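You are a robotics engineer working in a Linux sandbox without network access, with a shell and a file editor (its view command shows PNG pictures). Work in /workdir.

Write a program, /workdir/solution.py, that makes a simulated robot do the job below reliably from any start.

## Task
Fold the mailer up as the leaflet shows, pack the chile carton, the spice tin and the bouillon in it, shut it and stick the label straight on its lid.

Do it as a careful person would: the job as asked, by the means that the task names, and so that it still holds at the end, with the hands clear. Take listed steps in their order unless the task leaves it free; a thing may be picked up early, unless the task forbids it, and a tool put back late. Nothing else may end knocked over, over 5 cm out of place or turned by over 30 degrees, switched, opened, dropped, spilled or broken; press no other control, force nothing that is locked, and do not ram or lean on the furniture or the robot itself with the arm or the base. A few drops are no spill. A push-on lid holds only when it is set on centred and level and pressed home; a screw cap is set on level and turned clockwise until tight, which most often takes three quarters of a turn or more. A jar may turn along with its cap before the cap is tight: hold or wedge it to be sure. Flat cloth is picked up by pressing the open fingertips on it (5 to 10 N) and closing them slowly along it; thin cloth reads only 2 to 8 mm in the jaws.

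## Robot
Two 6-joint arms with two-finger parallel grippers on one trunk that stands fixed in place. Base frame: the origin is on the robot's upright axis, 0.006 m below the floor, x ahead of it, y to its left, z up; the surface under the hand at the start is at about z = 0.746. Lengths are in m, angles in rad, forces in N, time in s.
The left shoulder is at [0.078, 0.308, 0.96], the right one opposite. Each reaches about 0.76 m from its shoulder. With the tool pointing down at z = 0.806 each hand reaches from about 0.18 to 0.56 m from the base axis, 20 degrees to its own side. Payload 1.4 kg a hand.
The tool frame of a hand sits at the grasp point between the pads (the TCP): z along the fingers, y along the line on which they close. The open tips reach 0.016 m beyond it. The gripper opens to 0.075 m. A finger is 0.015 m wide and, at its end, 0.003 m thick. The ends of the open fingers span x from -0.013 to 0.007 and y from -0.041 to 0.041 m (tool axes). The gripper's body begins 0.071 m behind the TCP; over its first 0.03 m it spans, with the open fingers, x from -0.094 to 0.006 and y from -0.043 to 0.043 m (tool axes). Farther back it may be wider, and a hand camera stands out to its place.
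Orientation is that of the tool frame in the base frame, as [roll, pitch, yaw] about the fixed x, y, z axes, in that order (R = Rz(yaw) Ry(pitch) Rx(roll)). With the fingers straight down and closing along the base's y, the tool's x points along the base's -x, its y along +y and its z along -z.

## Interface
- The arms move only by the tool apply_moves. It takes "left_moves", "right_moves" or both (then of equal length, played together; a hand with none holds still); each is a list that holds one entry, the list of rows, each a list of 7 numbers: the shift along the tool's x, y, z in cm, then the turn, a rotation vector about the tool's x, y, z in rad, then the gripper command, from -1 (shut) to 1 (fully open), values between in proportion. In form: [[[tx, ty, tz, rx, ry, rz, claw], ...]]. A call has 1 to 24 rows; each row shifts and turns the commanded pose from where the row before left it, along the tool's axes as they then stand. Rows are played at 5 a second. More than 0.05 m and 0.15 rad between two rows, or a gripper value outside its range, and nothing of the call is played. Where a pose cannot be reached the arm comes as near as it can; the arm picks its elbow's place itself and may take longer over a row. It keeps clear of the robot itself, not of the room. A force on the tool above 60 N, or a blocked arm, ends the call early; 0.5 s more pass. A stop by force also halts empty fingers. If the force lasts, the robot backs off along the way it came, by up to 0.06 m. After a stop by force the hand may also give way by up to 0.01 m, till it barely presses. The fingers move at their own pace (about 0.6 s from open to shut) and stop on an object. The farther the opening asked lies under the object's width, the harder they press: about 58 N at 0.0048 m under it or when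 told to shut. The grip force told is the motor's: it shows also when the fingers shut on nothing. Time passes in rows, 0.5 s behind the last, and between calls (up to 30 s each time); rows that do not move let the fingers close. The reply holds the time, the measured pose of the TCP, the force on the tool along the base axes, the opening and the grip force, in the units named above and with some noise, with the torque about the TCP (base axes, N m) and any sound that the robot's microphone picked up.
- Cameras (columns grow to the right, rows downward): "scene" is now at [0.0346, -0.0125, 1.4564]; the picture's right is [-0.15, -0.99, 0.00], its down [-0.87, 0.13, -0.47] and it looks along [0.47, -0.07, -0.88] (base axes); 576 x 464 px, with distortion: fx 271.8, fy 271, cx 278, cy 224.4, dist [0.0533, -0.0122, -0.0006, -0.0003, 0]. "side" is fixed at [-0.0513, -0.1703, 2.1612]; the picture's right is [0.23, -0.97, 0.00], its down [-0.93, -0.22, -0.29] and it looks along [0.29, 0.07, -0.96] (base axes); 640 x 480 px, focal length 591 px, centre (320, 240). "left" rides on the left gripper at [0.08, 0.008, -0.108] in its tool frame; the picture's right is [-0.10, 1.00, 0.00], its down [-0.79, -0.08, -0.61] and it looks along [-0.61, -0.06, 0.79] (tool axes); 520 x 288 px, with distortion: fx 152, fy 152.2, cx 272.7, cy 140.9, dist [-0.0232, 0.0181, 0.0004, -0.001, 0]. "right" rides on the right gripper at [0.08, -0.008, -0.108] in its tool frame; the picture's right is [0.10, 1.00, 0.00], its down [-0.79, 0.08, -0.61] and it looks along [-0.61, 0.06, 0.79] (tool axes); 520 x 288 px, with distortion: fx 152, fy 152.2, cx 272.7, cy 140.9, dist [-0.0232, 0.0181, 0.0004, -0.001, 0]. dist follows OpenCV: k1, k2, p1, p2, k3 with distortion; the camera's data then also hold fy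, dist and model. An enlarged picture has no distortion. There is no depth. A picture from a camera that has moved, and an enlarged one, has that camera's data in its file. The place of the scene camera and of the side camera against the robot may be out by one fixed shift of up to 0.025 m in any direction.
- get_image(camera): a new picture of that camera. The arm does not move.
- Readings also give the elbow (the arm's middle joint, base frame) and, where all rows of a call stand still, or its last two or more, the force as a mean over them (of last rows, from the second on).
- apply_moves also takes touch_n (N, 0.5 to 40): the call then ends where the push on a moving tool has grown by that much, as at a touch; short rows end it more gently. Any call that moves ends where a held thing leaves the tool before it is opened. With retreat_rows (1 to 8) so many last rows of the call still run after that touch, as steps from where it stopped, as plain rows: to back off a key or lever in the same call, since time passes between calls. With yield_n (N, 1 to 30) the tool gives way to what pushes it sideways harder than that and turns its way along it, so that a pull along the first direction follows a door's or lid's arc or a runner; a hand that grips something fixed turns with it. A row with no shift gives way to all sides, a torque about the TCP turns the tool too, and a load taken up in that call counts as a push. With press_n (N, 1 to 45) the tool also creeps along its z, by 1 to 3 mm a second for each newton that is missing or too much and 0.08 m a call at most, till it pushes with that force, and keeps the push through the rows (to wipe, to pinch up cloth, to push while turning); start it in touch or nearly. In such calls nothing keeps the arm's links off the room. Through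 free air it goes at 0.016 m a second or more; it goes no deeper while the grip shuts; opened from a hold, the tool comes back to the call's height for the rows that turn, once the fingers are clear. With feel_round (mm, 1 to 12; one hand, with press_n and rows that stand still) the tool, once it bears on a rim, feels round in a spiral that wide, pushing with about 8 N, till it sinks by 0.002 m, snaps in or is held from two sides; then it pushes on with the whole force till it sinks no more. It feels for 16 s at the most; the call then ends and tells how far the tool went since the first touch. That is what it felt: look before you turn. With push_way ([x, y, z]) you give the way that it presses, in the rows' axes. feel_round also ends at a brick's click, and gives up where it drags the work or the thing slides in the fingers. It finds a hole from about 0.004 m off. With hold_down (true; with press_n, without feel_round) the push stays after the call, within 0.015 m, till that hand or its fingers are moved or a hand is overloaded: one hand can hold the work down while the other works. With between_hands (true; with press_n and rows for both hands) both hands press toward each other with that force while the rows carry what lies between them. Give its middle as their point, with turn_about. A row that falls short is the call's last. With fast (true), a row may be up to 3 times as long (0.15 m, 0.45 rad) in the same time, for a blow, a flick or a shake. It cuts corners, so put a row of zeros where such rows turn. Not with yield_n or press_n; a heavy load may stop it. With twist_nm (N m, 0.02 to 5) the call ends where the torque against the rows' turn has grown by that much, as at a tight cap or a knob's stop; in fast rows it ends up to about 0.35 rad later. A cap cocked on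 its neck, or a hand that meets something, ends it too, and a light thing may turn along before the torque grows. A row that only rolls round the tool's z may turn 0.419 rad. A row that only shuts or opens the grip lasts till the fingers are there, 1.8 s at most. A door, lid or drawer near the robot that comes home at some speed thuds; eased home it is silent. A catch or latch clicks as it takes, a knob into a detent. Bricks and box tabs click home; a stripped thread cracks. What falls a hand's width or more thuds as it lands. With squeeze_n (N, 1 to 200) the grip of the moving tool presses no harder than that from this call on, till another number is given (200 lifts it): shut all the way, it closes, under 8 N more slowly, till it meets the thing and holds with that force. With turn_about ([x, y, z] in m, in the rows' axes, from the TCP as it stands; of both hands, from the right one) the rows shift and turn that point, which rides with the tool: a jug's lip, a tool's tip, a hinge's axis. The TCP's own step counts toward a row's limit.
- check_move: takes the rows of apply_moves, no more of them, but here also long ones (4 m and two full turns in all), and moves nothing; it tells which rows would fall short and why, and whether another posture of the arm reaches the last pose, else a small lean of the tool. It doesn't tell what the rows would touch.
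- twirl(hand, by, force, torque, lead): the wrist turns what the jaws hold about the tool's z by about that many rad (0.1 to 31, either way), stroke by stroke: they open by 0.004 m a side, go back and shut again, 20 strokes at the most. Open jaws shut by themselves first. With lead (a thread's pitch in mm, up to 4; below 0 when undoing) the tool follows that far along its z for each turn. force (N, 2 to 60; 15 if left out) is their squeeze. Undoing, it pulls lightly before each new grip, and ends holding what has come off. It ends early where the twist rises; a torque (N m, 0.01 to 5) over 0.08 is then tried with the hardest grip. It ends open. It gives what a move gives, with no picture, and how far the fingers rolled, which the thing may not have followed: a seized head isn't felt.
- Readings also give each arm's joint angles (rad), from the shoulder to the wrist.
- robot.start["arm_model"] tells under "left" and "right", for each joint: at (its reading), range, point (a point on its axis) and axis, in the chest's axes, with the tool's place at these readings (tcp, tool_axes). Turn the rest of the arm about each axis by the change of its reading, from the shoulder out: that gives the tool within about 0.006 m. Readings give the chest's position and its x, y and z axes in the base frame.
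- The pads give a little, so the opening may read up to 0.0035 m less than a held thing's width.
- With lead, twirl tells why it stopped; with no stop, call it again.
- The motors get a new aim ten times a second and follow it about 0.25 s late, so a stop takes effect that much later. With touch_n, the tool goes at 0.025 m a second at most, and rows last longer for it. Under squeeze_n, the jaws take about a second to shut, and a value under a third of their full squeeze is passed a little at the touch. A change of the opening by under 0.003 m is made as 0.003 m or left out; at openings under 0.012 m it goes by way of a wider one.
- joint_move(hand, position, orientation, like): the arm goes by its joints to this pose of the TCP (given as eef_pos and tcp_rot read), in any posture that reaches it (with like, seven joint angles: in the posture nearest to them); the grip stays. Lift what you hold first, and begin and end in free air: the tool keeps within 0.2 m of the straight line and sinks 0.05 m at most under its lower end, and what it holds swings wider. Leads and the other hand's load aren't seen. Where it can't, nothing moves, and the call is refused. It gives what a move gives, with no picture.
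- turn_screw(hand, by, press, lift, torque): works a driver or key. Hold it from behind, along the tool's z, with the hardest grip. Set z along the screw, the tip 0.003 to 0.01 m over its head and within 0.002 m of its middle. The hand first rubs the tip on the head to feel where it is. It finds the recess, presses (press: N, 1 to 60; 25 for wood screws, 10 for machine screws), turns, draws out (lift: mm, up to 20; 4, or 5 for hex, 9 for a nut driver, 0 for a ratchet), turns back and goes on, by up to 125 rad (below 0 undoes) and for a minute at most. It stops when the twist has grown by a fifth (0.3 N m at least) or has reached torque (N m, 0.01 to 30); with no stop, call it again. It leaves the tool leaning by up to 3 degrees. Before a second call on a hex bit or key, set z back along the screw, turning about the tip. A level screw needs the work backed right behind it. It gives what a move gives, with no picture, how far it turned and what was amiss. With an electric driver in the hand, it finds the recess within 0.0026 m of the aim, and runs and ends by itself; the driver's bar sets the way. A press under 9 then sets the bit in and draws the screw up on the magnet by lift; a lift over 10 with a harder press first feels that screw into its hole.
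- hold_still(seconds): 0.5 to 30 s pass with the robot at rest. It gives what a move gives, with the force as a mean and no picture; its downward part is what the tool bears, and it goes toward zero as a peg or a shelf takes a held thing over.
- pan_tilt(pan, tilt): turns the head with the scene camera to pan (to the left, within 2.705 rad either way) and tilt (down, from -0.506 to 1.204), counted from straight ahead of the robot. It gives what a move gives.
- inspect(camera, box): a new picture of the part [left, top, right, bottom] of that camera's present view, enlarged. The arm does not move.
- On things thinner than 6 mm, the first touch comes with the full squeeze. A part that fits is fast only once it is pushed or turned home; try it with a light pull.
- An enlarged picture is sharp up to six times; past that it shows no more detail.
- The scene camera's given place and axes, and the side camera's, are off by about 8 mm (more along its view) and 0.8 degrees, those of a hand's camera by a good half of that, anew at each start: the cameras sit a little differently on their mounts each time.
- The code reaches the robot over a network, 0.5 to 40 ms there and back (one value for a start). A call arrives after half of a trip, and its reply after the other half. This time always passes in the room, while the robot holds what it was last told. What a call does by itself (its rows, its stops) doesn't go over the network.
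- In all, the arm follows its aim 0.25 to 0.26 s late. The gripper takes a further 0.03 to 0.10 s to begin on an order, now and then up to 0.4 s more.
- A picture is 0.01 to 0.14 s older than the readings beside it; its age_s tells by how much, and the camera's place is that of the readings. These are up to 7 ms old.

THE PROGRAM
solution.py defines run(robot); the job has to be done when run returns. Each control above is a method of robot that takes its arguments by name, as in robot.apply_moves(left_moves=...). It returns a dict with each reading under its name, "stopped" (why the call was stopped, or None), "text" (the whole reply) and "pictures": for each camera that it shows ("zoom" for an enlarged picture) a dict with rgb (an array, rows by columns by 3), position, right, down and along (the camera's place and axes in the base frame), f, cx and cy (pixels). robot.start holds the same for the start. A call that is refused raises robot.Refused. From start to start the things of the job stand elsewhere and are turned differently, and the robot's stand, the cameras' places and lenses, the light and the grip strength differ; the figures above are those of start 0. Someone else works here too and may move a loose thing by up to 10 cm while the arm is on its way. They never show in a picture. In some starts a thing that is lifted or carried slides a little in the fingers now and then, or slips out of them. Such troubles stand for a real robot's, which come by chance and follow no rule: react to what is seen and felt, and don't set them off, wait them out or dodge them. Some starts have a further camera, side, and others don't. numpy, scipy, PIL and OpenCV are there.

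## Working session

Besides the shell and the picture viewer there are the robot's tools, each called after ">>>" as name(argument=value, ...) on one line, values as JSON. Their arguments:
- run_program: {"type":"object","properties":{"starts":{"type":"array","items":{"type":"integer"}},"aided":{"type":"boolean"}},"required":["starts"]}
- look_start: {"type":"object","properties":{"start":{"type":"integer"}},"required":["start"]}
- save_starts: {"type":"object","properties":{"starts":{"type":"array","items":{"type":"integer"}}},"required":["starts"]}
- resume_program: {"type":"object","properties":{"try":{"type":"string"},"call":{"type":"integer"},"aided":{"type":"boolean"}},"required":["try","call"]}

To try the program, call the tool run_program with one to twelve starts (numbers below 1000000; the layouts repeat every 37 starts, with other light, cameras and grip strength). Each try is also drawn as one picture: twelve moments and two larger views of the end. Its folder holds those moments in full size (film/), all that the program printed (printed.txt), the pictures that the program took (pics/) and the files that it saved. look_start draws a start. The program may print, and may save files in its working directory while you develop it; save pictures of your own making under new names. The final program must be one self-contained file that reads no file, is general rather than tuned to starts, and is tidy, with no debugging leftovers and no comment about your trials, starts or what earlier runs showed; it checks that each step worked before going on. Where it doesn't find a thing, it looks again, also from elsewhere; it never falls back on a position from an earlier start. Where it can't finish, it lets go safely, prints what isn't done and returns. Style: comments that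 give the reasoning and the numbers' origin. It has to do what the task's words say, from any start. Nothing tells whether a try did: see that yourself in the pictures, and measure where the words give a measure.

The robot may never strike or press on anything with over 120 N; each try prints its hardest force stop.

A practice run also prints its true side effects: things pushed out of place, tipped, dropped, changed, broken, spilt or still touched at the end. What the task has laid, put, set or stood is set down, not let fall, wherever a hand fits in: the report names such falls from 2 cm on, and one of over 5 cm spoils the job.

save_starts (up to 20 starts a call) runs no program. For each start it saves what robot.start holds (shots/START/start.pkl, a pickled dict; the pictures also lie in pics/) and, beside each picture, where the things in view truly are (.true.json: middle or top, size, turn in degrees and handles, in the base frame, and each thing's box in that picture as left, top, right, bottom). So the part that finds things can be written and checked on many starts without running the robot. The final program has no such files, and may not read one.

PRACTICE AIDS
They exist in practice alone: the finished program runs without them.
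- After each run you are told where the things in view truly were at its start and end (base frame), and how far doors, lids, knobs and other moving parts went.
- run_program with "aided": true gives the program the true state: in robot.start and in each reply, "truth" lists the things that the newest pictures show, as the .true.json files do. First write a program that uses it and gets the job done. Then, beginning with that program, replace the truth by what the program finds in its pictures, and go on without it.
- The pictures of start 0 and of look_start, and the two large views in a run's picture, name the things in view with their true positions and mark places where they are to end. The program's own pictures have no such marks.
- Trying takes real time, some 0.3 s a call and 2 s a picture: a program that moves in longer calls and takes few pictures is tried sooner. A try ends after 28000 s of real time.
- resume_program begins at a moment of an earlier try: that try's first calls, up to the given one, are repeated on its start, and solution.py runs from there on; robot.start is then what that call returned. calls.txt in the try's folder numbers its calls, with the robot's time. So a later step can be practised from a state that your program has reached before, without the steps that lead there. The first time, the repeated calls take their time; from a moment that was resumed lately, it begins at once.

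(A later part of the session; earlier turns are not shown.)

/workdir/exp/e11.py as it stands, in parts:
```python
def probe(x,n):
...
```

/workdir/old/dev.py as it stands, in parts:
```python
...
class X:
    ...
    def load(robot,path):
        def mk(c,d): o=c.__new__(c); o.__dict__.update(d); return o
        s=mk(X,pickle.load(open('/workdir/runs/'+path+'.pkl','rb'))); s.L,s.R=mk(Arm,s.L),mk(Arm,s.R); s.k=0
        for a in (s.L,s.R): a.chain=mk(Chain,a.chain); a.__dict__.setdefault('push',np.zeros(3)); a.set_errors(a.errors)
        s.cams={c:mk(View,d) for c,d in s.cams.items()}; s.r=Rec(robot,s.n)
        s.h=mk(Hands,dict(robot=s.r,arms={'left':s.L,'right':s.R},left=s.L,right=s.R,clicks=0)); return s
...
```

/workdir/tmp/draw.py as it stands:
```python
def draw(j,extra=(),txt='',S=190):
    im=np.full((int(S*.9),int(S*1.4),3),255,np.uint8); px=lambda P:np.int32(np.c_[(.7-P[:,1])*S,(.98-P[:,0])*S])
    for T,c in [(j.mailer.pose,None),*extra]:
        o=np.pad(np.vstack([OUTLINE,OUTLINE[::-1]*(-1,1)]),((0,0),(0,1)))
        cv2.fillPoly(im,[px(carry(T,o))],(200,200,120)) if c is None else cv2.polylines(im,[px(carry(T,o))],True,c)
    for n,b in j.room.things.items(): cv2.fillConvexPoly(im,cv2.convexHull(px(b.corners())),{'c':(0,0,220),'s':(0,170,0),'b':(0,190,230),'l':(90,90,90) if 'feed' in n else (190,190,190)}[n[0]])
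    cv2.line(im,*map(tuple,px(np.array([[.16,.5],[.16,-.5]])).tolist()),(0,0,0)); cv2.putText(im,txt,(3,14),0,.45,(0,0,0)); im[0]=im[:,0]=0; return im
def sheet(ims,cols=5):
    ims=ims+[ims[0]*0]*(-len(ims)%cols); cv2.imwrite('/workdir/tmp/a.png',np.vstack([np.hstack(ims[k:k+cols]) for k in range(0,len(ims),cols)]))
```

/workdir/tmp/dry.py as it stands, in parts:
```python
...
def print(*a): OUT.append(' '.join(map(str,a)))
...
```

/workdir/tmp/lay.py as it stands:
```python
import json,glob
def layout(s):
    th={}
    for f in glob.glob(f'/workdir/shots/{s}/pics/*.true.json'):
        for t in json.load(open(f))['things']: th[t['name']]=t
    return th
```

```bash
cd /workdir && cat src/65_label.py; W=200 ./lq 12 1020 1099 | cut -c1-120 | head -40
```

```text
# ----------------------------------------------------------------- the label

LABEL_PLACE = (10, 2)       # its middle on the lid (mm), from the leaflet's view from above
LID_TOP = 65


def lid_frame(mailer):
    """The mailer's frame as the shut lid has it: the back wall may lean a little."""
    return mailer.pose @ mailer.folded()["lid"] @ inverse(mailer.folded({"back wall": 90, "lid": 90})["lid"])


def label_transfer(job, arm, camera):
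    """Take the label by its overhang, peel it off, set its far edge on the lid, and swing the rest down about that.
    The hand comes from the label's front, or slanting from a side; `camera` tells on which side its camera is."""
    label = job.room.things["label feeder"].pose @ LABEL_ON_FEEDER

    def make(slant, bend, low):
        def taking(share, opening, clear=0):
            """Near the robot the hand cannot come level: then the lower finger bends the overhang up to meet the other."""
            run, rise = polar(36, share * bend)
            edge = frame(turn(EX, -bend * DEG), np.array([0, -14 - run - clear, rise + clear / 4]) * MM)
            return Step(label @ edge @ frame(pos=opening / 2 * EZ) @ grip, None, opening, 3)

        def laying(pitch, chord, up=0):
            run, rise = polar(86, chord)
            tip = np.array([LABEL_PLACE[0], LABEL_PLACE[1] + 50 - run, LID_TOP + rise + up]) * MM
            return Step(lid @ frame(turn(EX, -pitch * DEG), tip) @ frame(pos=-0.013 * EY) @ grip, rows=4)

        lid = lid_frame(job.mailer)
        grip = frame(turn(EZ, slant * DEG) @ pointing(EY, camera * EX), np.array([slant / 6, 13 - abs(slant) / 18, 0]) * MM)
        opened = laying(low, 7).pose @ inverse(grip) @ frame(pos=0.008 * EZ) @ grip
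        return [taking(0, 0.056, 30), taking(-0.1, 0.056, 2), taking(0.5, 0.045), taking(0.9, 0.025), taking(1, 0),
                Step(shifted(taking(1, 0).pose, 0.11 * EZ), rows=12),
                laying(62, 70, 25), laying(62, 70), laying((62 + low) / 2, 50), laying(low, 28), laying(low, 7),
                Step(opened, opening=0.018, rows=3), Step(shifted(opened, job.mailer.way((0, -0.045, 0.01))), rows=5)]

    return Manoeuvre(arm, make, {"label feeder": 0, "lid": 10}, slant=(0, *sorted((-25 * camera, 80 * camera))), bend=(20, 10, 70), low=(32, 28, 62))


def label_pin(job, arm):
    """Hold the laid label down, or it would come off with the finger that its glue has touched."""
    def make(x, out, back, spin):
        above, on = (Mailer(lid_frame(job.mailer)).hand((LABEL_PLACE[0] + arm.sign * x, LABEL_PLACE[1] + 36, LID_TOP + z),
                                                        leaning(arm, out, back, spin)) for z in (25, 1))
        return [Step(above, opening=0), Step(on, rows=4), Step(on, -9 * EZ, rows=3)]

    return Manoeuvre(arm, make, {"lid": 30}, x=(10, 0, 25), out=(40, 10, 65), back=(0, -20, 20), spin=(40, -60, 130))


def label_dabbing(job, arm):
    """Press the label on all along with both fingertips."""
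    def make(back):
        steps = []
        for y in np.linspace(43, -43, 7):
            above, on = (Mailer(lid_frame(job.mailer)).hand((LABEL_PLACE[0], LABEL_PLACE[1] + y, LID_TOP + z), leaning(arm, 0, back)) for z in (9, 0))
            steps += [Step(above, rows=2), Step(on, rows=2), *Step(on, -10 * EZ, rows=3).held(0.8), Step(above, NO_PUSH, rows=3)]
        return [Step(shifted(steps[0].pose, 0.03 * EZ), opening=0.036), *steps]

    return Manoeuvre(arm, make, {"lid": 30}, back=(3, 0, 20))


def bring_label(job):
    job.find("label feeder")
    job.park(job.left, job.right)
    things, feeder = job.room.things, job.room.things["label feeder"]
    things["label feeder"] = Block(feeder.pose, FEEDER_SIZE)        # for this plan the label is no obstacle
    transfer = job.easiest(label_transfer(job, arm, camera) for arm in (job.right, job.left) for camera in (1, -1))[1]
    things["label feeder"] = feeder
    arm, other, steps = transfer.arm, job.other(transfer.arm), transfer.steps()
    job.travel(arm, steps[0].pose, steps[0].opening, rest=2)
    job.hands.settle(arm)
    if job.has_moved("label feeder", arm):
        raise Trouble("the feeder has moved")
    job.move(arm, steps[1:2])
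    job.move(arm, steps[2:4])
    job.move(arm, steps[4:5], rest=5, squeeze_n=20)
    job.move(arm, steps[5:6])
    job.reach(arm, steps[6])
    if job.recheck("label feeder"):
        raise Trouble("the label has stayed on the feeder")
    job.look()
    steps = transfer.steps()
    job.move(arm, steps[6:7])
    job.hands.settle(arm)
    job.move(arm, steps[7:11])
    above, *pinning = job.steps_for(label_pin(job, other), steps[10:])
    job.reach(other, above)
    job.steadying = other
    job.move(other, pinning)
    job.move(arm, steps[11:12])
    job.move(arm, steps[12:])
    job.park(arm)


def label_offset(job):
    """How far (m, m, rad) the label on the lid is from its place; None if there is none."""
    place = lid_frame(job.mailer) @ frame(pos=np.array([*LABEL_PLACE, LID_TOP]) * MM)
    lid = carry(lid_frame(job.mailer), grid_mm((-88, 88), (-60, 63), (LID_TOP,)))
    view = job.eyes.view(points=around(lid, 0.02))
    view.open *= view.paint([(lid, 1)])
    match, label = fit_shape(view, 1 - view.coloured("mailer"), place, LABEL_CORNERS)
    return place_of(inverse(place) @ label) if match > 0.7 else None


def labelling(job):
    job.hiding.append(grid_mm((-60, 75), (-58, 58), (LID_TOP,)))
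    insist(job, "lay the label on the lid", lambda: label_offset(job) is not None, lambda: bring_label(job), tries=4)
    dabbing = job.easiest(label_dabbing(job, arm) for arm in (job.left, job.right))[1]
    insist(job, "press the label on", lambda: dabbing.performed, lambda: job.perform(dabbing), ["lid"])
    keep_shut(job)
    offset = label_offset(job)
    if offset is None or np.linalg.norm(offset[:2]) > 0.015 or abs(offset[2]) > 8 * DEG:
        raise Trouble("the label does not sit straight in its place")


1020 look 0.94 tuck88-6 Rw89-22
== shutting call 1020 t1892 cpu255
label offset None
1022 recheck label feeder None True 0.99 err -2,-8,10/-0
1027 recheck label feeder right None 0.92
1028 bring_label r282,-111,99 e1,-3,1 f0,-3,3 | LAB510,-272,807/-93/0
1029 bring_label r281,-113,105 e0,-3,2 f0,1,0 | LAB510,-272,806/-93/0
1030 bring_label r278,-118,96 e-4,-6,-3 f0,0,2 |
1031 bring_label r278,-118,206 e1,2,2 f0,0,-2 |
1033 recheck label feeder None True 0.99 err -2,-8,10/-0
>> While trying to lay the label on the lid: the label has stayed on the feeder.
1034 insist r13,20,201 e-5,2,-7 f1,0,-1 |
1038 look 0.93
label offset None
1040 recheck label feeder None True 0.99 err -2,-8,10/-0
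1045 recheck label feeder right None 0.91
1046 bring_label r281,-112,99 e2,-3,2 f0,-6,4 |
1047 bring_label r280,-114,105 e3,-1,3 f1,0,1 |
1048 bring_label r278,-119,96 e0,-2,1 f0,0,2 |
1049 bring_label r278,-119,206 e4,4,6 f0,0,-2 |
1051 recheck label feeder None True 0.99 err -2,-8,10/-0
>> While trying to lay the label on the lid: the label has stayed on the feeder.
1052 insist r13,20,201 e-5,6,-3 f0,0,-1 |
1056 look 0.93
label offset None
1058 recheck label feeder None True 0.99 err -2,-8,10/-0
1063 recheck label feeder right True 0.91 err -6,-9,10/5
1064 bring_label r281,-112,99 e3,0,3 f-1,-3,2 |
1065 bring_label r280,-114,105 e2,1,3 f1,0,0 |
1066 bring_label r278,-119,96 e0,-1,0 f0,0,1 |
1067 bring_label r278,-119,206 e3,5,6 f0,0,-2 |
1069 recheck label feeder None True 0.99 err -3,-8,10/-0
>> While trying to lay the label on the lid: the label has stayed on the feeder.
1070 insist r13,20,201 e-5,6,-1 f0,1,0 |
1074 look 0.93
label offset None
1076 recheck label feeder None True 0.99 err -2,-8,10/-0
1081 recheck label feeder right None 0.92
1082 bring_label r281,-112,99 e3,1,3 f0,-2,2 |
1083 bring_label r280,-114,105 e1,1,3 f0,0,0 |
```

```bash
cd /workdir && W=200 ./lq 17 753 816 | cut -c1-120 | head -30; echo; W=200 ./lq 21 632 700 | cut -c1-140 | head -30; echo; W=200 ./lq 10 640 800 | grep -i "label" | cut -c1-110 | head; grep -n "class Feeder" -A62 src/40_eyes.py
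```

```text
753 look 0.95 lid85+6 tuck94-6 Lw89-10 Rw90-11
== shutting call 753 t1487 cpu216
label offset None
755 recheck label feeder None True 1.00 err 1,-3,4/-0
761 recheck label feeder left True 0.94 err -2,-2,4/1
762 bring_label l300,-77,93 e3,-3,10 f-4,-2,2 |
763 bring_label l299,-79,101 e1,-1,-1 f4,2,-1 |
764 bring_label l296,-84,92 e-2,2,-1 f1,1,1 |
765 bring_label l296,-84,202 e-2,2,-2 f0,0,-2 |
767 recheck label feeder None True 1.00 err 1,-3,4/-0
>> While trying to lay the label on the lid: the label has stayed on the feeder.
768 insist l5,20,202 e2,1,7 f1,0,-2 |
772 look 0.95 lid85+4
label offset None
774 recheck label feeder None True 1.00 err 1,-3,4/-0
780 recheck label feeder left False 0.90
>> While trying to lay the label on the lid: the feeder has moved.
781 insist l287,-102,132 e2,0,-2 f0,0,-1 |
label offset None
788 recheck label feeder None True 1.00 err 1,-3,4/-0
794 recheck label feeder left False 0.90
>> While trying to lay the label on the lid: the feeder has moved.
795 insist l287,-102,132 e5,-1,11 f0,-1,-1 |
label offset None
802 recheck label feeder None True 1.00 err 1,-3,4/-0
808 recheck label feeder left False 0.91
>> While trying to lay the label on the lid: the feeder has moved.
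809 insist l287,-102,132 e1,0,-2 f-1,0,0 |
label offset None
FAIL Trouble('could not lay the label on the lid') phases:2739 labelling:2567 insist:1402

632 look 0.94 Rw91-10
== shutting call 632 t1234 cpu159
label offset None
634 recheck label feeder None None 0.00
637 recheck label feeder left False 0.70
639 recheck label feeder right True 0.97 err 5,-1,0/-1
640 recheck label feeder None None 0.00
easiest r label_transfer -17,39,32 reach:27
646 recheck label feeder right True 0.97 err 1,1,0/-0
647 bring_label r591,-10,86 e2,1,-1 f-1,-1,1 |
648 bring_label r591,-11,96 e2,2,2 f1,1,-2 | LAB373,-599,838/-93/0
649 bring_label r591,-17,88 e1,1,-2 f-1,-1,2 | LAB370,-599,836/-94/2
650 bring_label r591,-17,198 e0,0,4 f0,0,-2 | LAB360,-599,928/-95/46
651 bring_label travel | LAB461,4,895/-93/65
>> While trying to lay the label on the lid: something is in the right hand's way.
652 insist r7,25,203 e-41,28,1 f1,0,-1 | LAB484,25,920/-93/59
653 insist travel | LAB305,-368,921/180/90
label offset None
658 recheck label feeder None None 0.00
661 recheck label feeder left False 0.75
663 recheck label feeder right False 0.88
664 bring_label travel | LAB306,-367,921/180/90
667 recheck label feeder left False 0.74
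668 bring_label travel | LAB328,-167,918/-179/95
671 bring_label travel | LAB327,-170,917/180/91
674 recheck label feeder left False 0.74
675 bring_label travel | LAB452,-424,921/178/82
678 bring_label travel | LAB450,-420,921/179/89
681 recheck label feeder left False 0.88
682 bring_label travel | LAB278,-468,951/180/89

label offset None
675 recheck label feeder None True 0.99 err 1,2,0/-0
680 recheck label feeder right True 0.98 err 0,3,0/-0
681 bring_label r400,-66,82 e-2,-2,-5 f-1,-1,1 |
682 bring_label r400,-67,96 e-1,0,2 f0,0,-2 | LAB390,-409,836/-105/3
683 bring_label r398,-73,89 e-1,-1,-3 f-1,-2,3 | LAB390,-410,835/-105/0
684 bring_label r398,-73,199 e0,0,4 f0,0,-2 | LAB378,-407,924/-106/51
685 bring_label travel | LAB437,-6,885/-86/67
686 recheck label feeder None None 0.00
689 bring_label r10,19,169 e0,-1,-1 f-3,3,0 | LAB439,-8,884/-87/65
17:class Feeder(Block):
18-    def label(self):
19-        return Block(self.pose @ LABEL_ON_FEEDER, (0.07, 0.1, 0))
20-
21-    def distance(self, points):
22-        return np.minimum(super().distance(points), self.label().distance(points) - 5 * MM)
23-
24-
25-def around(points, radius):
26-    return (points[:, None] + radius * BALL).reshape(-1, 3)
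27-
28-
29-def allowing(view, mask):
30-    """A mask as a mark's picture: what is hidden may or may not fit."""
31-    return soft(view.open * mask + (1 - view.open) * 0.45)
32-
33-
34-def paleness(view):
35-    return np.clip((view.rgb.min(-1) - 0.3) / 0.2, 0, 1)
36-
37-
38-def seek_leaflet(view, table):
39-    columns = np.arange(-160, 161, 80)
40-    drawings = carry(LEAFLET_FACE, grid_mm([*(columns - 14), *(columns + 14)], (55, 75, 182, 202)))
41-    paper = carry(LEAFLET_FACE, grid_mm(range(-200, 201, 40), (14, 148, 255)))
42-    red, green, _ = cv2.split(soft(view.rgb))
43-    greener = cv2.morphologyEx((green - red) / (green + red + 0.1), cv2.MORPH_TOPHAT, np.ones((31, 31)))
44-    marks = [(drawings, allowing(view, greener > 0.04)), (paper, allowing(view, paleness(view) * (greener < 0.04)))]
45-    score, foot = best_place(view, marks, table, (0.7, -0.3, -90 * DEG), (0.3, 0.5, 45 * DEG), (0.015, 0.015, 5 * DEG))
46-    return score, Block(foot @ LEAFLET_FACE @ frame(pos=(0, 0.15, -0.04)), (0.43, 0.31, 0.1))
47-
48-
49-def seek_feeder(view, table):
50-    """A pale patch with dark on three sides, and the pale table beyond that."""
51-    pale, dark = allowing(view, paleness(view)), allowing(view, (1 - paleness(view)) * (1 - view.coloured("mailer")))
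52-    marks = [(grid_mm((-26, 0, 26), (-8, 16, 40)), pale), (grid_mm((-40, 0, 40), (62, 78)), dark),
53-             *((grid_mm((x,), (-5, 25, 55)), dark) for x in (-47, 47)), (grid_mm((-125, 125), (-40, 10, 60), (-40,)), pale)]
54-    score, pose = best_place(view, [(carry(LABEL_ON_FEEDER, points), picture) for points, picture in marks],
55-                             table + FEEDER_SIZE[2] / 2, *FACING_THE_ROBOT, (0.012, 0.012, 15 * DEG))
56-    return score, Feeder(pose, FEEDER_SIZE)
57-
58-
59-def seek_pack(view, table, name, size):
60-    half, colour = np.divide(size, 2), filled(view.coloured(name), 5)
61-    top = grid_mm((-750, -250, 250, 750), (-600, 0, 600), (1000,)) * half
62-    beside = np.vstack([grid_mm((-1, 1), (0,)), grid_mm((-0.6, 0.6), (-1, 1))]) / MM * (half + 0.02)
63-    marks = [(top, allowing(view, colour)), (beside, allowing(view, 1 - colour))]
64-    score, pose = best_place(view, marks, table + half[2], ANYWHERE[0], (*ANYWHERE[1][:2], np.pi / 2), (0.015, 0.015, 30 * DEG))
65-    return score, Block(pose, size)
66-
67-
68-def seek_mailer(view, mailer, region):
69-    dots = np.vstack([carry(mailer.folded()[name], dots) for name, dots in PANEL_DOTS.items()])
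70-    marks = [(dots, allowing(view, view.coloured("mailer")))]
71-    return best_place(view, marks, mailer.pose[2, 3], *region, (0.025, 0.025, 10 * DEG))
72-
73-
74-def fit_shape(view, target, pose, corners, free=(0, 1, 5)):
75-    """Fit a convex shape's pose to a picture of it; `free` tells which of small_pose's numbers may change.
76-    Gives the likeness and the pose."""
77-    def posed(changes):
78-        return pose @ small_pose(np.eye(6)[:, free] @ changes)
79-
```

```bash
cd /workdir && cat > tmp/b7.py <<'E'
import json,glob,numpy as np
for n in range(37):
    T={}
    for f in glob.glob(f'shots/{n}/pics/*.true.json'):
        j=json.load(open(f)); j=j if isinstance(j,list) else next(v for v in j.values() if isinstance(v,list))
        for t in j: T[t['name']]=t
    if n==0: print(T['label feeder'],T['label'],list(T))
    F,L,M=T.get('label feeder'),T.get('label'),T['mailer']
    if not F or not L: print(n,'-',bool(F),bool(L)); continue
    a=np.radians(L['yaw']); d=np.subtract(L['centre'],F['centre']); 
    print(n,[round(s*1000) for s in F['size']],[round(s*1000) for s in L['size']],'h',round((L['centre'][2]-M['centre'][2])*1000+1.5),'d',round(1000*(d[0]*np.cos(a)+d[1]*np.sin(a))),round(1000*(-d[0]*np.sin(a)+d[1]*np.cos(a))),np.round(F['centre'][:2],2),round(L['yaw']),end=' | ' if n%2 else '\n')
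E
python3 tmp/b7.py | cut -c1-700; sed -n 1,16p src/40_eyes.py; sed -n 80,186p src/40_eyes.py
```

```text
{'name': 'label feeder', 'centre': [0.491, -0.367, 0.784], 'size': [0.12, 0.118, 0.075], 'yaw': -117.0, 'tilt': 0, 'foot_top_z': [0.746, 0.821], 'box': [-70, 152, 52, 213]} {'name': 'label', 'centre': [0.462, -0.351, 0.821], 'size': [0.07, 0.1, 0.0], 'yaw': -117.0, 'tilt': 0, 'foot_top_z': [0.82, 0.822], 'box': [-69, 174, -12, 203]} ['mailer', 'chile carton', 'mailer inside', 'spice tin', 'bouillon', 'label', 'mailer right outer wall', 'mailer right wall top', 'mailer right front ear', 'mailer right inner wall', 'mailer right back ear', 'mailer front wall', 'label feeder', 'mailer back wall', 'mailer right lid wing', 'mailer lid']
0 [120, 118, 75] [70, 100, 0] h 74 d -1 -33 [ 0.49 -0.37] -117
1 - False True
2 - False True
3 [120, 118, 75] [70, 100, 0] h 75 d 0 -33 [ 0.4  -0.45] -81 | 4 [120, 118, 75] [70, 100, 0] h 75 d 0 -33 [ 0.47 -0.48] -89
5 - False True
6 [120, 118, 75] [70, 100, 0] h 76 d 0 -34 [ 0.55 -0.39] -121
7 [120, 118, 75] [70, 100, 0] h 75 d 0 -32 [ 0.48 -0.48] -96 | 8 - False True
9 - False True
10 - False True
11 - False True
12 - False True
13 - False True
14 - False True
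15 - False True
16 - False True
17 [120, 118, 75] [70, 100, 0] h 75 d 0 -33 [ 0.4  -0.32] -115 | 18 - False True
19 - False True
20 [120, 118, 75] [70, 100, 0] h 75 d -1 -33 [ 0.55 -0.31] -114
21 - False True
22 - False True
23 - False True
24 - False True
25 - False True
26 - False True
27 - False True
28 - False True
29 [120, 118, 75] [70, 100, 0] h 75 d 0 -34 [ 0.53 -0.28] -67 | 30 - False True
31 - False True
32 - False True
33 - False True
34 - False True
35 [120, 118, 75] [70, 100, 0] h 76 d 0 -33 [ 0.37 -0.52] -81 | 36 - False True
# ------------------------------------------------------------ finding things

PACKS = {"chile carton": (0.095, 0.052, 0.018), "spice tin": (0.075, 0.048, 0.017), "bouillon": (0.07, 0.046, 0.016)}
# The label is 70 x 100 mm. It lies on the dark feeder, and its front 24 mm stick out over the peeling edge.
FEEDER_SIZE = (0.12, 0.118, 0.075)
LABEL_ON_FEEDER = frame(pos=(0, -0.033, 0.0375))
LABEL_CORNERS = grid_mm((-35, 35), (-50, 50))
# The leaflet is an A3 board that leans back by 30 degrees, with two rows of five teal drawings.
LEAFLET_FACE = frame(turn(EX, 60 * DEG))
# The middle and half the extent (x, y, turn) of all the places where a thing may be.
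ANYWHERE = (0.48, 0, 0), (0.36, 0.7, np.pi)
FACING_THE_ROBOT = (0.48, 0, -90 * DEG), (0.36, 0.7, 75 * DEG)

BALL = np.array([unit(way) for way in grid_mm(*[(-1, 0, 1)] * 3) if way.any()])


    def draw(view, changes, level):
        return view.paint([(carry(posed(changes), corners), 1)], level)

    pixel = view.pixel_size(pose)
    steps, spreads = np.repeat([[pixel, pixel / np.abs(corners).max()], [0.02, 0.3]], 3, axis=1)[:, free]
    levels = np.clip(np.array([6, 6, 3, 1.5, 0.7]) * MM / pixel, 1, 24).astype(int)
    changes = fit_pictures({view: target}, draw, steps, spreads, levels)
    return likeness(view, target, draw(view, changes, 2), 2), posed(changes)


def share_shown(view, thing):
    return view.sample(view.project(carry(thing.pose, np.vstack([CUBE, BALL]) * thing.half))[None], view.open).mean()


def fit_pack(view, name, pack, free=(0, 1, 5)):
    near = view.paint([(pack.corners(0.025), 1)])
    return fit_shape(view, near * filled(view.coloured(name), int(0.012 / view.pixel_size(pack.pose)) | 1), pack.pose, CUBE * pack.half, free)


def fit_feeder(view, feeder):
    """Only the label's part that lies on the feeder's dark top is used."""
    top = carry(feeder.pose @ LABEL_ON_FEEDER, grid_mm((-50, 50), (-12, 72)))
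    view.open = view.open * view.paint([(top, 1)])
    light = soft(view.rgb.min(-1))
    dark, pale = np.percentile(light[view.open > 0.5], (20, 80)) if view.open.max() > 0.5 else (0, 1)
    target = filled(np.clip(3 * (light - dark) / (pale - dark + 1e-3) - 1, 0, 1), int(0.008 / view.pixel_size(feeder.pose)) | 1)
    match, label = fit_shape(view, target, feeder.pose @ LABEL_ON_FEEDER, LABEL_CORNERS)
    rims = np.array([grid_mm((-43,), (0, 20, 40)), grid_mm((43,), (0, 20, 40)), grid_mm((-20, 0, 20), (60,))])
    framed = view.sample(view.project(carry(label, rims)), target).mean(1).max() < 0.4      # unlike a corner of the table
    return match * (framed and pale > 1.6 * dark), label @ inverse(LABEL_ON_FEEDER)


def fit_mailer(views, mailer, creases, unsure):
    """Fit the mailer's place and some creases to pictures. `unsure` creases are first tried over their whole range.
    Gives the likeness in the first picture, and a new Mailer."""
    def changed(changes):
        angles = dict(mailer.angles)
        for name, change in zip(creases, changes[3:]):
            # The two creases of a wall's top are only 7 mm apart, and share one angle.
            for part in {name, name.replace("inner wall", "wall top")}:
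                angles[part] += change
        return Mailer(mailer.pose @ on_table(*changes[:3]), angles)

    def draw(view, changes, level):
        return view.paint(changed(changes).looks(view.pose[:3, 3]), level)

    first, targets = views[0], {view: view.coloured("mailer") for view in views}
    steps = first.pixel_size(mailer.pose) / np.array([1, 1, 0.2] + [DEG * LEVERS.get(name, 0.07) for name in creases])
    spreads = np.array([0.005, 0.005, 0.03] + [2] * len(creases))
    changes, miss = fit_pictures(targets, draw, steps, spreads, (12, 6)), comparing(targets, draw, 3)
    for name in unsure:
        index = 3 + creases.index(name)
        tried = np.tile(changes, (55, 1))
        tried[:-1, index] = np.linspace(-40 if "ear" in name else -5, 115, 54) - mailer.angles[name]
        # Teal against teal shows little: then the expected angle wins.
        changes = min(tried, key=lambda changes: np.sum(miss(changes) ** 2) * (1 + min(abs(changes[index]), 30) / 1500))
    changes = fit_pictures(targets, draw, steps, spreads, (6, 3, 2)[not unsure:], changes)
    return likeness(first, targets[first], draw(first, changes, 3), 3), changed(changes)


class Eyes:
    """Takes pictures, with the cameras' errors taken out and with what is in the way marked."""

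    def __init__(self, hands, room):
        self.hands, self.room = hands, room
        self.fix = NO_MOVE      # takes the scene camera's told pose to its true one
        self.whole = {}         # each camera's first whole picture

    def camera_pose(self, arm):
        return arm.pose @ arm.mount @ small_pose(arm.errors[MOUNT_ERROR]) if arm else self.fix @ self.whole["scene"].told

    def view(self, arm=None, points=None, wanted=()):
        """A picture from a hand or else the head; with points, an enlarged one of the part that holds them."""
        camera = arm.side if arm else "scene"
        whole = self.whole.get(camera)
        if points is None:
            picture = self.hands.robot.get_image(camera=camera)["pictures"][camera]
        else:
            pixels = whole.project(points, self.camera_pose(arm))
            box = np.clip([pixels.min(0), pixels.max(0)], [(0, 0), (20, 20)], [whole.size - 20, whole.size])
            picture = self.hands.robot.inspect(camera=camera, box=box.astype(int).ravel().tolist())["pictures"]["zoom"]
        view = View(picture, whole and whole.white)
        self.whole.setdefault(camera, view)
        if arm and not whole:
            arm.mount = inverse(arm.told @ TIP) @ view.told
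        view.pose = self.camera_pose(arm)
        return self.hide(view, wanted, arm)

    def hide(self, view, wanted, own=None):
        """Mark what the robot covers, and all things but the wanted ones."""
        shapes = [thing.corners(5 * MM + self.room.slack / 3) for name, thing in self.room.things.items() if name not in wanted]
        if own is None:
            shapes += [grid_mm((0, 168), (y, y + 150), (920,)) for y in range(-450, 450, 150)]
            shapes += [carry(inverse(flap.back), PANELS[flap.name][3]) for flap in raised_flaps(self.room.mailer) if wanted]
        for arm in self.hands.arms.values():
            points = carry(arm.pose, HAND_POINTS + arm.width * HAND_SPREAD)
            parts = [(points[finger], 2 * MM if arm is own else 5 * MM) for finger in FINGERS]
            if arm is not own:
                balls, (_, joints, axes) = arm_balls(arm, arm.q + arm.offsets), arm.chain.links(arm.q + arm.offsets)
                crook = joints[2] + 0.07 * unit(np.cross(joints[3] - joints[2], axes[2]))       # the forearm is L-shaped
                parts += [(points[FINGERS[1][-1] + 1:], 8 * MM), (balls[9:14], BALL_RADII[9:14, None, None] + 0.012),
                          (np.array([crook, joints[3]]), 0.04), (np.array([crook, *joints[1:3]]), 0.045)]
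            shapes += [around(middles, size + (arm is not own) * self.room.slack / 3) for middles, size in parts]
        view.open = 1 - view.paint([(shape, 1) for shape in shapes])
        return view
```

```bash
cd /workdir && cat tmp/hdr.py dry tmp/dry.py | cut -c1-220; grep -n "seen\|MAI" runs/080_start21/log.txt | tail -2 | cut -c1-200; nproc
```

```text
import glob,os
os.chdir('/workdir'); os.environ['OMP_NUM_THREADS']=os.environ['OPENBLAS_NUM_THREADS']='1'
exec(compile(''.join(open(f).read() for f in sorted(glob.glob('src/[0-9]*.py'))+['dev.py','devgeo.py','tmp/lay.py']),'<src>','exec'))
D.dry=True
LF={n:(T[0] if isinstance(T,tuple) else T) for n,T in (lambda L:L.items() if isinstance(L,dict) else enumerate(L))(pickle.load(open('tmp/leaflets.pkl','rb')))}
def _look(s,expected={}): s.mailer.angles|=expected
Job.look=_look; Job.find=lambda s,n:None; Job.recheck=lambda *a:where()!="bring_label"; Job.has_moved=lambda *a,**k:False
Eyes.view=lambda *a,**k:None
def fit_pack(v,n,b,free=0): return 1,b.pose
BOX={'front wall':87,'back wall':87}
for s in SIDES: BOX|={s+' front ear':90,s+' back ear':90,s+' outer wall':90,s+' wall top':90,s+' inner wall':90}
def fake(pos=(.42,0),yaw=-90,angles=None,n=None):
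    j=D.job=Job(Rec(Fake(31))); j.room.slack=0; z=.74
    if n is not None:
        L=layout(n); z=L['mailer']['centre'][2]
        if pos is None: pos,yaw=L['mailer']['centre'][:2],L['mailer']['yaw']
        P=lambda k:frame(turn(EZ,L[k]['yaw']*DEG),L[k]['centre'])
        j.room.things={k:Block(P(k),PACKS[k]) for k in PACKS}|{'label feeder':Feeder(P('label')@inverse(LABEL_ON_FEEDER),FEEDER_SIZE),'leaflet':Block(LF[n]@LEAFLET_FACE@frame(pos=(0,.15,-.04)),(.43,.31,.1))}
    j.mailer.pose=on_table(*pos,yaw*DEG,z); j.mailer.angles|=angles or {}; j.room.table=z-.0015
    j.hands.move({a:Step(j.rest_pose(a),opening=0) for a in (j.left,j.right)},by_joints=True); return j
def bare_table(j,arm):
    T=inverse(j.room.things['leaflet'].pose@inverse(LEAFLET_FACE@frame(pos=(0,.15,-.04)))); y=j.room.things['leaflet'].pose[1,3]
    return lambda P:bool(np.all((P[:,1]<y+.95)&(P[:,1]>y-.2)&(P[:,0]>.2)))

@hook(Hands,'read')
def _(old,s,r):
    old(s,r)
    for a in s.arms.values(): a.q=a.aim
#!/bin/bash
# ./dry "list of layouts" "[phases]" : offline dry run on two cores
python3 tmp/dry.py "list($1)[0::2]" "$2" > tmp/d0.txt 2>&1 & python3 tmp/dry.py "list($1)[1::2]" "$2" > tmp/d1.txt 2>&1; wait; cat tmp/d0.txt tmp/d1.txt | sort -n -s -k1,1 | cut -c1-${W:-250}
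exec(open('/workdir/tmp/hdr.py').read()); exec(open('tmp/draw.py').read())
OUT=[]
def say(*a,**k):
    t=' '.join(' '.join(map(str,a)).split())
    if not t.startswith('plan'): OUT.append(t.replace('travel strain','T'))
print_=print
def print(*a): OUT.append(' '.join(map(str,a)))
def rep(s,m,beside):
    W=s.strains(m.arm,m.steps(),m.touch,beside)
    if sum(W.values())>int(os.environ.get('S',13)): say(getattr(m.make,'func',m.make).__qualname__.split('.')[0],m.arm.side[0],*[f'{SHORT.get(k,k)}:{v:.0f}' for k,v in W.items() if v>3])
@hook(Mover,'steps_for')
def _(old,s,m,beside=None): st=old(s,m,beside); rep(s,m,beside); return st
@hook(Mover,'easiest')
def _(old,s,ms):
    c,m=old(s,ms)
    if 'pack_pick' not in getattr(m.make,'func',m.make).__qualname__: rep(s,m,None)
    if 'label_tr' in getattr(m.make,'func',m.make).__qualname__: say('L',m.arm.side[0],ints(m.settings.values()))
    return c,m
@hook(Mover,'grip')
def _(old,s,arm,force):
    old(s,arm,force); near=[k for k in PACKS if k in s.room.things and s.room.things[k].distance(arm.goal[:3,3])<.005]
    if near: arm.width=PACKS[near[0]][1]
@hook(None,'set_aside')
def _(old,j,n,k): old(j,n,k); say('aside',n[0],ints(j.room.things[n].pose[:2,3],100))
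@hook(Mover,'perform')
def _(old,s,m):
    old(s,m)
    if 'shove' in getattr(m.make,'func',m.make).__qualname__: st=m.steps(); b=s.room.things[next(iter(m.touch))]; b.pose=shifted(b.pose,(st[2].pose-st[1].pose)[:3,3]*.7); say('SHOVE')
@hook(None,'slide_blank')
def _(old,j,g): old(j,g); say('slide',ints(g[j.left][0].at[:2]),'>',ints(place_of(j.mailer.pose)*(100,100,1/DEG)))
@hook(None,"insist")
def _(old,j,what,done,act,creases=(),tries=3):
    for _ in range(tries):
        if done(): return
        act(); j.withdraw(j.left,j.right)
    if not done(): raise Trouble(what)
@hook(None,'bring_label')
def _(old,j): old(j); j.labelled=np.zeros(3)
def label_offset(j): return getattr(j,'labelled',None)
def boxed(j):
    j.mailer.angles|=BOX; j.work_place=j.mailer.pose=choose_work_place(j,work_area(j.mailer)); say('at',ints(place_of(j.mailer.pose)*(100,100,1/DEG)))
def packed(j):
    boxed(j); [j.room.things.pop(k) for k in PACKS]
def shut(j):
    packed(j); j.mailer.angles|={'lid':91,'tuck flap':90,'left lid wing':90,'right lid wing':90}
ims=[]
for n in eval(sys.argv[1]):
    t=time.time(); j=fake(None,n=n); OUT.clear(); D.seen.clear(); T=j.mailer.pose
    try:
        for f in eval(sys.argv[2]): f(j)
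    except Trouble as e: OUT.append('FAIL '+str(e)+' @'+'/'.join(f.name for f in traceback.extract_tb(e.__traceback__) if f.name[0] not in '_<')[-70:])
    print_(n,'; '.join(dict.fromkeys(OUT)),f'{time.time()-t:.0f}s',flush=True); ims.append(draw(j,[(T,(255,0,0))],str(n),150))
if len(sys.argv)>3: sheet(ims,6)
380:>> While trying to lay the label on the lid: the label feeder is not to be seen.
399:>> While trying to lay the label on the lid: the label feeder is not to be seen.
2
```

```bash
cd /workdir && ls runs/080_start17/pics | tail -30 | grep png | tr '\n' ' '; grep -n "inspect" runs/080_start17/calls.txt | tail -8; cat src/49_place.py
```

```text
846_zoom.png 847_zoom.png 848_zoom.png 855_zoom.png 859_zoom.png 860_zoom.png 861_zoom.png 862_zoom.png 863_zoom.png 869_zoom.png 873_zoom.png 874_zoom.png 875_zoom.png 876_zoom.png 877_zoom.png 801:801 1579.6 s inspect
802:802 1579.6 s inspect
808:808 1599.3 s inspect
812:812 1607.4 s inspect
813:813 1607.4 s inspect
814:814 1607.4 s inspect
815:815 1607.6 s inspect
816:816 1607.7 s inspect
# ----------------------------------------------------- making room for the work

PANEL_MARKS = {name: np.vstack([PANEL_DOTS[name][::2], *(np.linspace(a, b, int(np.linalg.norm(b - a) / 0.02) + 1, endpoint=False)
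                                                         for a, b in zip(panel[3], np.roll(panel[3], 1, axis=0)))])
               for name, panel in PANELS.items()}
# Where fingers come down beside the blank to raise a wall.
LANDINGS = {"front wall": grid_mm((20, 50, 80), (-150,)), "back wall": grid_mm((-180, -215, -250), (175, 205, 235)),
            "left outer wall": grid_mm((-265,), (-20, 10, 40)), "right outer wall": grid_mm((265,), (-20, 10, 40))}


def footprint(mailer):
    return np.vstack([carry(mailer.folded()[name], marks) for name, marks in PANEL_MARKS.items()]) * (1, 1, 0)


def work_area(mailer):
    """The table that has to be bare, in the mailer's frame."""
    return np.vstack([footprint(mailer), *(spots for name, spots in LANDINGS.items() if mailer.angles[name] < 70)])


def gap_to(thing, points):
    """From a thing to the nearest of some points on the table."""
    return min(thing.distance(points + up * EZ).min() for up in (5 * MM, 0.07))


def awkwardness(job, pose, area):
    """Both arms can do all their folds with the lid pointing away from the robot and the floor about 0.41 m ahead.
    The feeder and the leaflet must stay where they are; a pack in the way only costs time."""
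    x, y, yaw = place_of(pose)
    total = ((x - 0.412) / 0.022) ** 2 + (y / 0.075) ** 2 + (wrap(yaw / DEG + 88, 360) / 6) ** 2
    for name, thing in job.room.things.items():
        gap = gap_to(thing, carry(pose, area))
        total += 0.8 * (gap < 0.025) if name in PACKS else np.interp(gap, (-0.05, 0.012, 0.03, 0.09), (500, 10, 2, 0))
    return total


def choose_work_place(job, area):
    return min((on_table(x, y, yaw * DEG, job.mailer.pose[2, 3]) for x in np.arange(0.38, 0.435, 0.01)
                for y in np.arange(-0.15, 0.25, 0.015) for yaw in (-94, -88, -82, -76)), key=lambda pose: awkwardness(job, pose, area))


def clear_paths(job):
    """Ways to the work place, the clearest first."""
    def cost(path):
        points = np.vstack([carry(pose, marks) for pose in path[1:]])
        return len(path) + sum(shortfall(thing.distance(points), 20) * (0.05 if name in PACKS else 3) for name, thing in job.room.things.items())

    marks = footprint(job.mailer) + 5 * MM * EZ
    return sorted((slide_path(job.mailer.pose, job.work_place, bulge) for bulge in grid_mm(*[(-100, -50, 0, 50, 100)] * 2)[:, :2]), key=cost)


def grips_along(job, path):
    """The grips, one after the other, that would bring the blank to the end of a path if no pack were in the way; or none."""
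    grips = []
    while len(path) > 1 and (grip := slide_grip(job, path, ignored=PACKS)):
        grips, path = grips + [grip], path[len(grip[job.left]) - 1:]
    return grips * (len(path) == 1)


def finger_marks(grips):
    """Where the fingers are lower than a pack in some grips of the blank."""
    steps, low = [edge.step(-6, 0) for grip in grips for edges in grip.values() for edge in edges], HAND_POINTS[:, 2] > -0.03
    return [carry(step.pose, (HAND_POINTS + step.opening * HAND_SPREAD)[low]) for step in steps]


def on_front_wall(mailer, arm, x, lean, radius=40, angle=None):
    """The pose of a hand that has the front wall between its fingers."""
    wall = mailer.pose @ mailer.folded(angle and {"front wall": angle})["front wall"]
    rot = turn(EZ, arm.sign * lean * DEG) @ pointing(EY, arm.sign * EX)
    return wall @ frame(rot, np.array([arm.sign * x, -66.5 - radius, 0]) * MM)


def drag(job, path):
    """Once the front wall is up, it is the mailer's handle."""
    def dragging(arm):
        def make(x, lean):
            def at(pose, radius=38):
                return on_front_wall(Mailer(pose, job.mailer.angles), arm, x, lean, radius)

            return [Step(at(path[0], 85), opening=0.03), Step(at(path[0])), *(Step(at(pose), opening=0) for pose in path[::-2][::-1]),
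                    Step(at(path[-1]), opening=0.03, rows=5), Step(at(path[-1], 85))]

        return Manoeuvre(arm, make, {"front wall": 50}, x=(15, 0, 60), lean=(15, 0, 38))

    manoeuvre = job.easiest(dragging(arm) for arm in (job.left, job.right))[1]
    arm, (above, on, *steps) = manoeuvre.arm, manoeuvre.steps()
    job.reach(arm, above)
    job.look_if_still()
    job.move(arm, [on], rest=0)
    job.grip(arm, 35)
    job.move(arm, steps, pace=0.012)
    arm.holding, job.mailer.pose = False, path[-1]


def making_room(job):
    """See where the things are now, bring the mailer to a good place, and move the packs out of the way."""
    def bring():
        flat, paths = job.mailer.angles["front wall"] < 60, clear_paths(job)
        path, grips = next(((path, grips) for path in paths[:15] if flat and (grips := grips_along(job, path))), (paths[0], []))
        clear(np.vstack([*(carry(pose, footprint(job.mailer)) for pose in path[1:]), carry(job.work_place, area), *finger_marks(grips[:1])]))
        if flat:
            slide_blank(job, slide_grip(job, path))
        else:
            drag(job, path)

    def clear(points):
        def is_clear(name):
            job.update(name)
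            return gap_to(job.room.things[name], points) > 0.008

        for name in PACKS:
            if name in job.room.things and gap_to(job.room.things[name], points) < 0.008:
                insist(job, f"move the {name} out of the way", lambda: is_clear(name), lambda: set_aside(job, name, points), tries=5)

    for name in sorted(job.room.things.keys() - {"leaflet"}):
        job.update(name)
    area = work_area(job.mailer)
    job.work_place = choose_work_place(job, area)
    insist(job, "bring the mailer within reach", lambda: awkwardness(job, job.mailer.pose, area) < awkwardness(job, job.work_place, area) + 1.7,
           bring, tries=8)
    clear(carry(job.mailer.pose, area))
```

```bash
cd /workdir && ls runs/072_start4 | grep -v "^look" | tr '\n' ' '; f=$(grep -l "def push_along" runs/07[2-9]*/*.py tmp/*.py 2>/dev/null | head -3); echo $f; for g in $(echo $f | cut -d' ' -f1); do grep -A22 "def push_along" $g; grep -B3 -A4 "job.push_along" $g | head -12; done; W=140 ./lq 19 100 400 | grep -v "recheck\|prise\|look\|^place" | sed -n 8,30p
```

```text
back_wall.pkl calls.txt ears.pkl film film.png front_wall.pkl getting_ready.pkl labelling.pkl lags.pkl lid_flaps.pkl log.txt packing.pkl pics printed.txt s01.png shutting.pkl sides.pkl solution.py runs/072_start1/solution.py runs/072_start11/solution.py runs/072_start13/solution.py
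    def push_along(self, paths, arm):
        """Take steps in which one arm works against a spring of uncertain force. Where it falls short it pushes
        harder from then on, by the 0.2 N a mm with which the arms give way."""
        more = 0
        for index, step in enumerate(paths[arm]):
            for _ in range(3):
                pushed = Step(step.pose, step.push + more * unit(step.push), rows=step.rows)
                self.move_both({mover: [steps[index]] for mover, steps in paths.items()} | {arm: [pushed]})
                short = (step.pose - arm.pose)[:3, 3] @ unit(step.push) / MM
                if short < 2.5:
                    break
                more += 0.2 * min(short, 6)
            if short < -2 * np.linalg.norm(step.push):      # nothing takes up the push
                raise Trouble(f"the {arm.side} fingers have slipped off")
            self.mailer.angles |= step.folds

    def perform(self, manoeuvre):
        first, *steps = self.steps_for(manoeuvre)
        self.reach(manoeuvre.arm, first)
        self.move(manoeuvre.arm, steps, rest=0)
        manoeuvre.performed = True
        self.park(manoeuvre.arm)

    def play(job, arm, steps):
        if job.mailer.angles["front wall"] < 5:
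            steps = moved(steps, prise(job, arm, edge_at(fold.settings["x"]), (3.4, 2.7, 2)[fold.tries % 3], fold.tries))
            job.push_along({arm: steps[:4]}, arm)
            del steps[:4]
        job.move(arm, steps)

    fold = Fold(arm, make, {"front wall": 40}, {"front wall": 83, "left front ear": -5, "right front ear": -5}, 76, play,
--
    job.move(arm, steps[:1])
    job.hands.settle(arm)
    job.move(arm, steps[1:4], rest=0)
122 insist r158,86,74 e-2,1,1 f0,1,0 |
130 hold r-4,19,3 e-2,0,3 f2,-4,1 |
131 hold r-4,19,3 e-1,-5,-9 f0,0,28 |
!! 133 attempt left hand out of reach, approached as far as the arm can: row 16 (row 16: the arm would meet the other arm; short by 0.01 m a
!! refused 133 joint_move it found no way there; nothing moved
134 attempt r-4,19,3 e-1,-4,-8 f0,2,28 |
134 attempt l-42,-112,36 e0,1,0 f0,0,1 |
>> While trying to fold the front wall: out of reach.
!! 135 insist left hand out of reach, approached as far as the arm can: row 4 (row 4: the arm would meet the other arm; short by 0.023 m and
!! refused 135 joint_move it found no way there; nothing moved
136 insist r-4,19,3 e-1,-4,-8 f-1,2,28 |
136 insist l-42,-111,36 e0,0,0 f0,0,1 |
138 insist r-4,19,33 e-2,-2,4 f0,3,0 | MAI393,56,733/-85/0
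148 hold r-1,23,3 e-4,5,7 f1,-1,1 |
149 hold r-1,23,3 e-2,-3,-8 f0,1,28 |
152 go l-34,-114,1 e-7,-4,1 f1,-1,10 |
153 go l-34,-111,1 e-7,-6,1 f-1,-7,6 w37.4/2 |
154 go l-34,-111,4 e-7,-6,-2 f-1,-6,2 w37.4/2 |
155 go l-34,-111,7 e-4,1,-4 f-1,-3,-2 |
156 go l-34,-111,9 e-4,1,-6 f-1,-3,-2 |
157 go l-34,-111,10 e-4,1,-7 f1,-3,-2 w37.4/2 |
158 go l-34,-111,12 e-4,1,-9 f0,-4,-2 |
159 go l-34,-111,13 e-4,1,-10 f0,-3,-2 w37.4/2 |
```

```bash
cd /workdir && grep -l "probe.pkl" exp/* tmp/*.py *.py 2>/dev/null; sed -n '/^def run/,$p' runs/020_start31/solution.py | tail -32 | cut -c1-200; python3 -c "
import pickle,collections,re
P=pickle.load(open('runs/020_start31/probe.pkl','rb'))
print(collections.Counter(re.sub(r'[-\d.]+','#',p[-1])[:150] for p in P).most_common(4))"; grep "^!! 133" runs/080_start19/log.txt | cut -c1-300
```

```text
exp/e11.py
exp/m1.py
tmp/arms.py
def run(robot):
    x=X.load(robot,'016_start31/up'); L,R,P=x.L,x.R,x.P; x.sync(); W=x.M[:3,:3]
    hr=lambda p:P(p,(-.15,.3,-1),(0,-1,0))
    x.go({R:hr((190,-95,80))}); x.h.grip({R:0})
    def at(a,r=54): return hr((100+r*np.cos(a*DEG),-92,r*np.sin(a*DEG)+2))
    A=lambda:x.ang('right front ear')
    x.go({R:[hr((180,-92,12)),at(12,58)]})
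    for a,t in ((50,8),(80,0),(80,8),(110,0),(110,8),(140,0),(140,8),(160,0),(160,8)):
        x.go({R:[at(b) for b in np.linspace(20,a,5)]},pace=.02); o=[a,t,A(),np.round(R.force@W)]
        if t: x.r.hold_still(seconds=t); o.append(A())
        x.go({R:[at(b) for b in np.linspace(a,14,4)[1:]]},pace=.03); print(*o,'->',A())
    x.go({R:[hr((160,-92,100)),hr((50,-92,100)),at(150)]})
    for a in (90,80,70,60,45,30):
        x.go({R:[at(b) for b in np.linspace(140,a,4)]},pace=.02); o=[a,A()]
        x.go({R:[at(b) for b in np.linspace(a,150,4)[1:]]},pace=.03); print(*o,'->',A())
    x.go({L:Step(L.goal,push=0*EZ,rows=3)})
    x.go({a:shifted(a.goal,.1*EZ) for a in (L,R)})
    x.go({a:frame(pointing(-EZ,-EX),[0.36,-a.sign*.3,0.92]) for a in (L,R)},by_joints=True)
    probe(x,1500)
    done()
[('every row is in reach', 1246), ('left hand would fall short: row # (row #: the arm would meet the other arm; short by # m and # rad; another posture of the arm reaches the last pose)\n', 99), ("right hand would fall short: row # (row #: the arm would meet the robot's body; short by # m and # rad; no clear posture reaches the last pose from he", 64), ("left hand would fall short: row # (row #: the arm would meet the robot's body; short by # m and # rad; no clear posture reaches the last pose from her", 55)]
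!! 133 attempt left hand out of reach, approached as far as the arm can: row 16 (row 16: the arm would meet the other arm; short by 0.01 m and 0.052 rad)
```

```bash
cd /workdir && grep -A26 "^def probe" exp/e11.py | cut -c1-220; sed -n '/^class Chain/,$p' src/10_kin.py
```

```text
def probe(x,n):
    L,R=x.L,x.R; rng=np.random.default_rng(0); out=[]
    def row(a,b,claw): d=inverse(a)@b; return [*map(float,100*d[:3,3]),*map(float,rotvec(d[:3,:3])),claw]
    while len(out)<n:
        T={}
        c=np.array([rng.uniform(.33,.5),rng.uniform(-.1,.1),rng.uniform(.76,.95)]); body=len(out)%3==2
        for a in (L,R):
            sg=-a.sign; z=np.array([rng.uniform(-.5,1.2),-sg*rng.uniform(-.3,1.5),-1]); b=np.pi-sg*rng.uniform(-1.2,2.6)
            p=c+[rng.uniform(-.1,.1),sg*rng.uniform(-.01,.09),rng.uniform(-.05,.05)]
            if body: p=np.array([rng.uniform(.15,.38),sg*rng.uniform(-.1,.5),rng.uniform(.75,.95)])
            T[a]=frame(pointing(z,np.array([np.cos(b),np.sin(b),0])),p)
        if body: a=(L,R)[rng.integers(2)]; T[a]=frame(pointing(-EZ,-EX),[.3,-a.sign*.5,1.0])
        if min(a.chain.solve(T[a])[1] for a in T)<.08: continue
        cl={a:float(rng.choice([-1,1])) for a in T}
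        try: r=x.r.r.check_move(left_moves=[[row(L.command,T[L],cl[L])]],right_moves=[[row(R.command,T[R],cl[R])]])
        except x.r.Refused as e: print(e); continue
        out.append((T[L],T[R],cl[L],cl[R],r['text']))
    pickle.dump(out,open('probe.pkl','wb'))
def run(robot):
    x=X.load(robot,'016_start31/up'); L,R,P=x.L,x.R,x.P; x.sync(); W=x.M[:3,:3]
    hr=lambda p:P(p,(-.15,.3,-1),(0,-1,0))
    x.go({R:hr((190,-95,80))}); x.h.grip({R:0})
    def at(a,r=54): return hr((100+r*np.cos(a*DEG),-92,r*np.sin(a*DEG)+2))
    A=lambda:x.ang('right front ear')
    x.go({R:[hr((180,-92,12)),at(12,58)]})
    for a,t in ((50,8),(80,0),(80,8),(110,0),(110,8),(140,0),(140,8),(160,0),(160,8)):
        x.go({R:[at(b) for b in np.linspace(20,a,5)]},pace=.02); o=[a,t,A(),np.round(R.force@W)]
class Chain:
    """One arm's six joints, built from robot.start["arm_model"]."""

    USED = [0, 1, 3, 4, 5, 6]       # the model's third joint is a dummy
    # In this posture the upper arm is upright and the rest points straight ahead.
    HOME = np.array([0, 0, np.pi / 2, 0, np.pi / 2, 0])

    def __init__(self, model, chest):
        self.limits = np.array(model["range"])[self.USED]
        self.zero = np.array(model["at"])[self.USED]
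        self.points = np.array(model["point"])[self.USED] + chest
        self.axes = np.array([unit(model["axis"][i]) for i in self.USED])
        tool = Rotation.from_matrix(np.array(model["tool_axes"]).T).as_matrix()
        self.tool = frame(tool, np.array(model["tcp"]) + chest)
        self.tool, self.points, self.axes = self.links(self.HOME)
        self.zero = self.HOME
        self.wrist = carry(inverse(self.tool), [self.points[4, 0], *self.points[5, 1:]])

    def links(self, q):
        """Tool pose, and a point and the axis of each joint."""
        rot, pos, points, axes = np.eye(3), np.zeros(3), [], []
        for point, axis, angle in zip(self.points, self.axes, q - self.zero):
            points.append(rot @ point + pos)
            axes.append(rot @ axis)
            rot = rot @ turn(axis, angle)
            pos = points[-1] - rot @ point
        return frame(rot, pos) @ self.tool, np.array(points), np.array(axes)

    def pose(self, q):
        return self.links(q)[0]

    def solve(self, pose):
        """Elbow-up joint angles for a pose, and the least margin (rad) to a limit; below 0 is out of reach."""
        base, shoulder, elbow, pitch, yaw = self.points[:5]
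        wrist = carry(pose, self.wrist)
        heading = np.arctan2(wrist[1] - base[1], wrist[0] - base[0])
        rot = turn(EZ, -heading) @ pose[:3, :3]
        dip, swing = np.arctan2(-rot[2, 2], rot[0, 2]), np.arcsin(np.clip(rot[1, 2], -1, 1))
        rest = turn(EZ, -swing) @ turn(EY, -dip) @ rot @ self.tool[:3, :3].T
        roll = np.arctan2(rest[2, 1], rest[1, 1])
        short = yaw[0] - pitch[0]
        out = np.hypot(*(wrist - base)[:2]) - (shoulder[0] - base[0]) - short * np.cos(dip)
        up = wrist[2] - shoulder[2] + short * np.sin(dip)
        upper, fore, span = elbow[2] - shoulder[2], np.linalg.norm(pitch - elbow), np.hypot(out, up)
        cosine = (span ** 2 - upper ** 2 - fore ** 2) / (2 * upper * fore)
        bend = np.arccos(np.clip(cosine, -1, 1))
        lean = np.arctan2(out, up) - np.arctan2(fore * np.sin(bend), upper + fore * np.cos(bend))
        crook = bend + np.arctan2(pitch[2] - elbow[2], pitch[0] - elbow[0])
        q = np.array([heading * self.axes[0, 2], lean, crook, dip - lean - crook + np.pi / 2,
                      np.pi / 2 + swing * self.axes[4, 2], roll * self.axes[5, 0]])
        margin = min(np.min(q - self.limits[:, 0]), np.min(self.limits[:, 1] - q), 4 * (0.97 - cosine))
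        return q, margin
```

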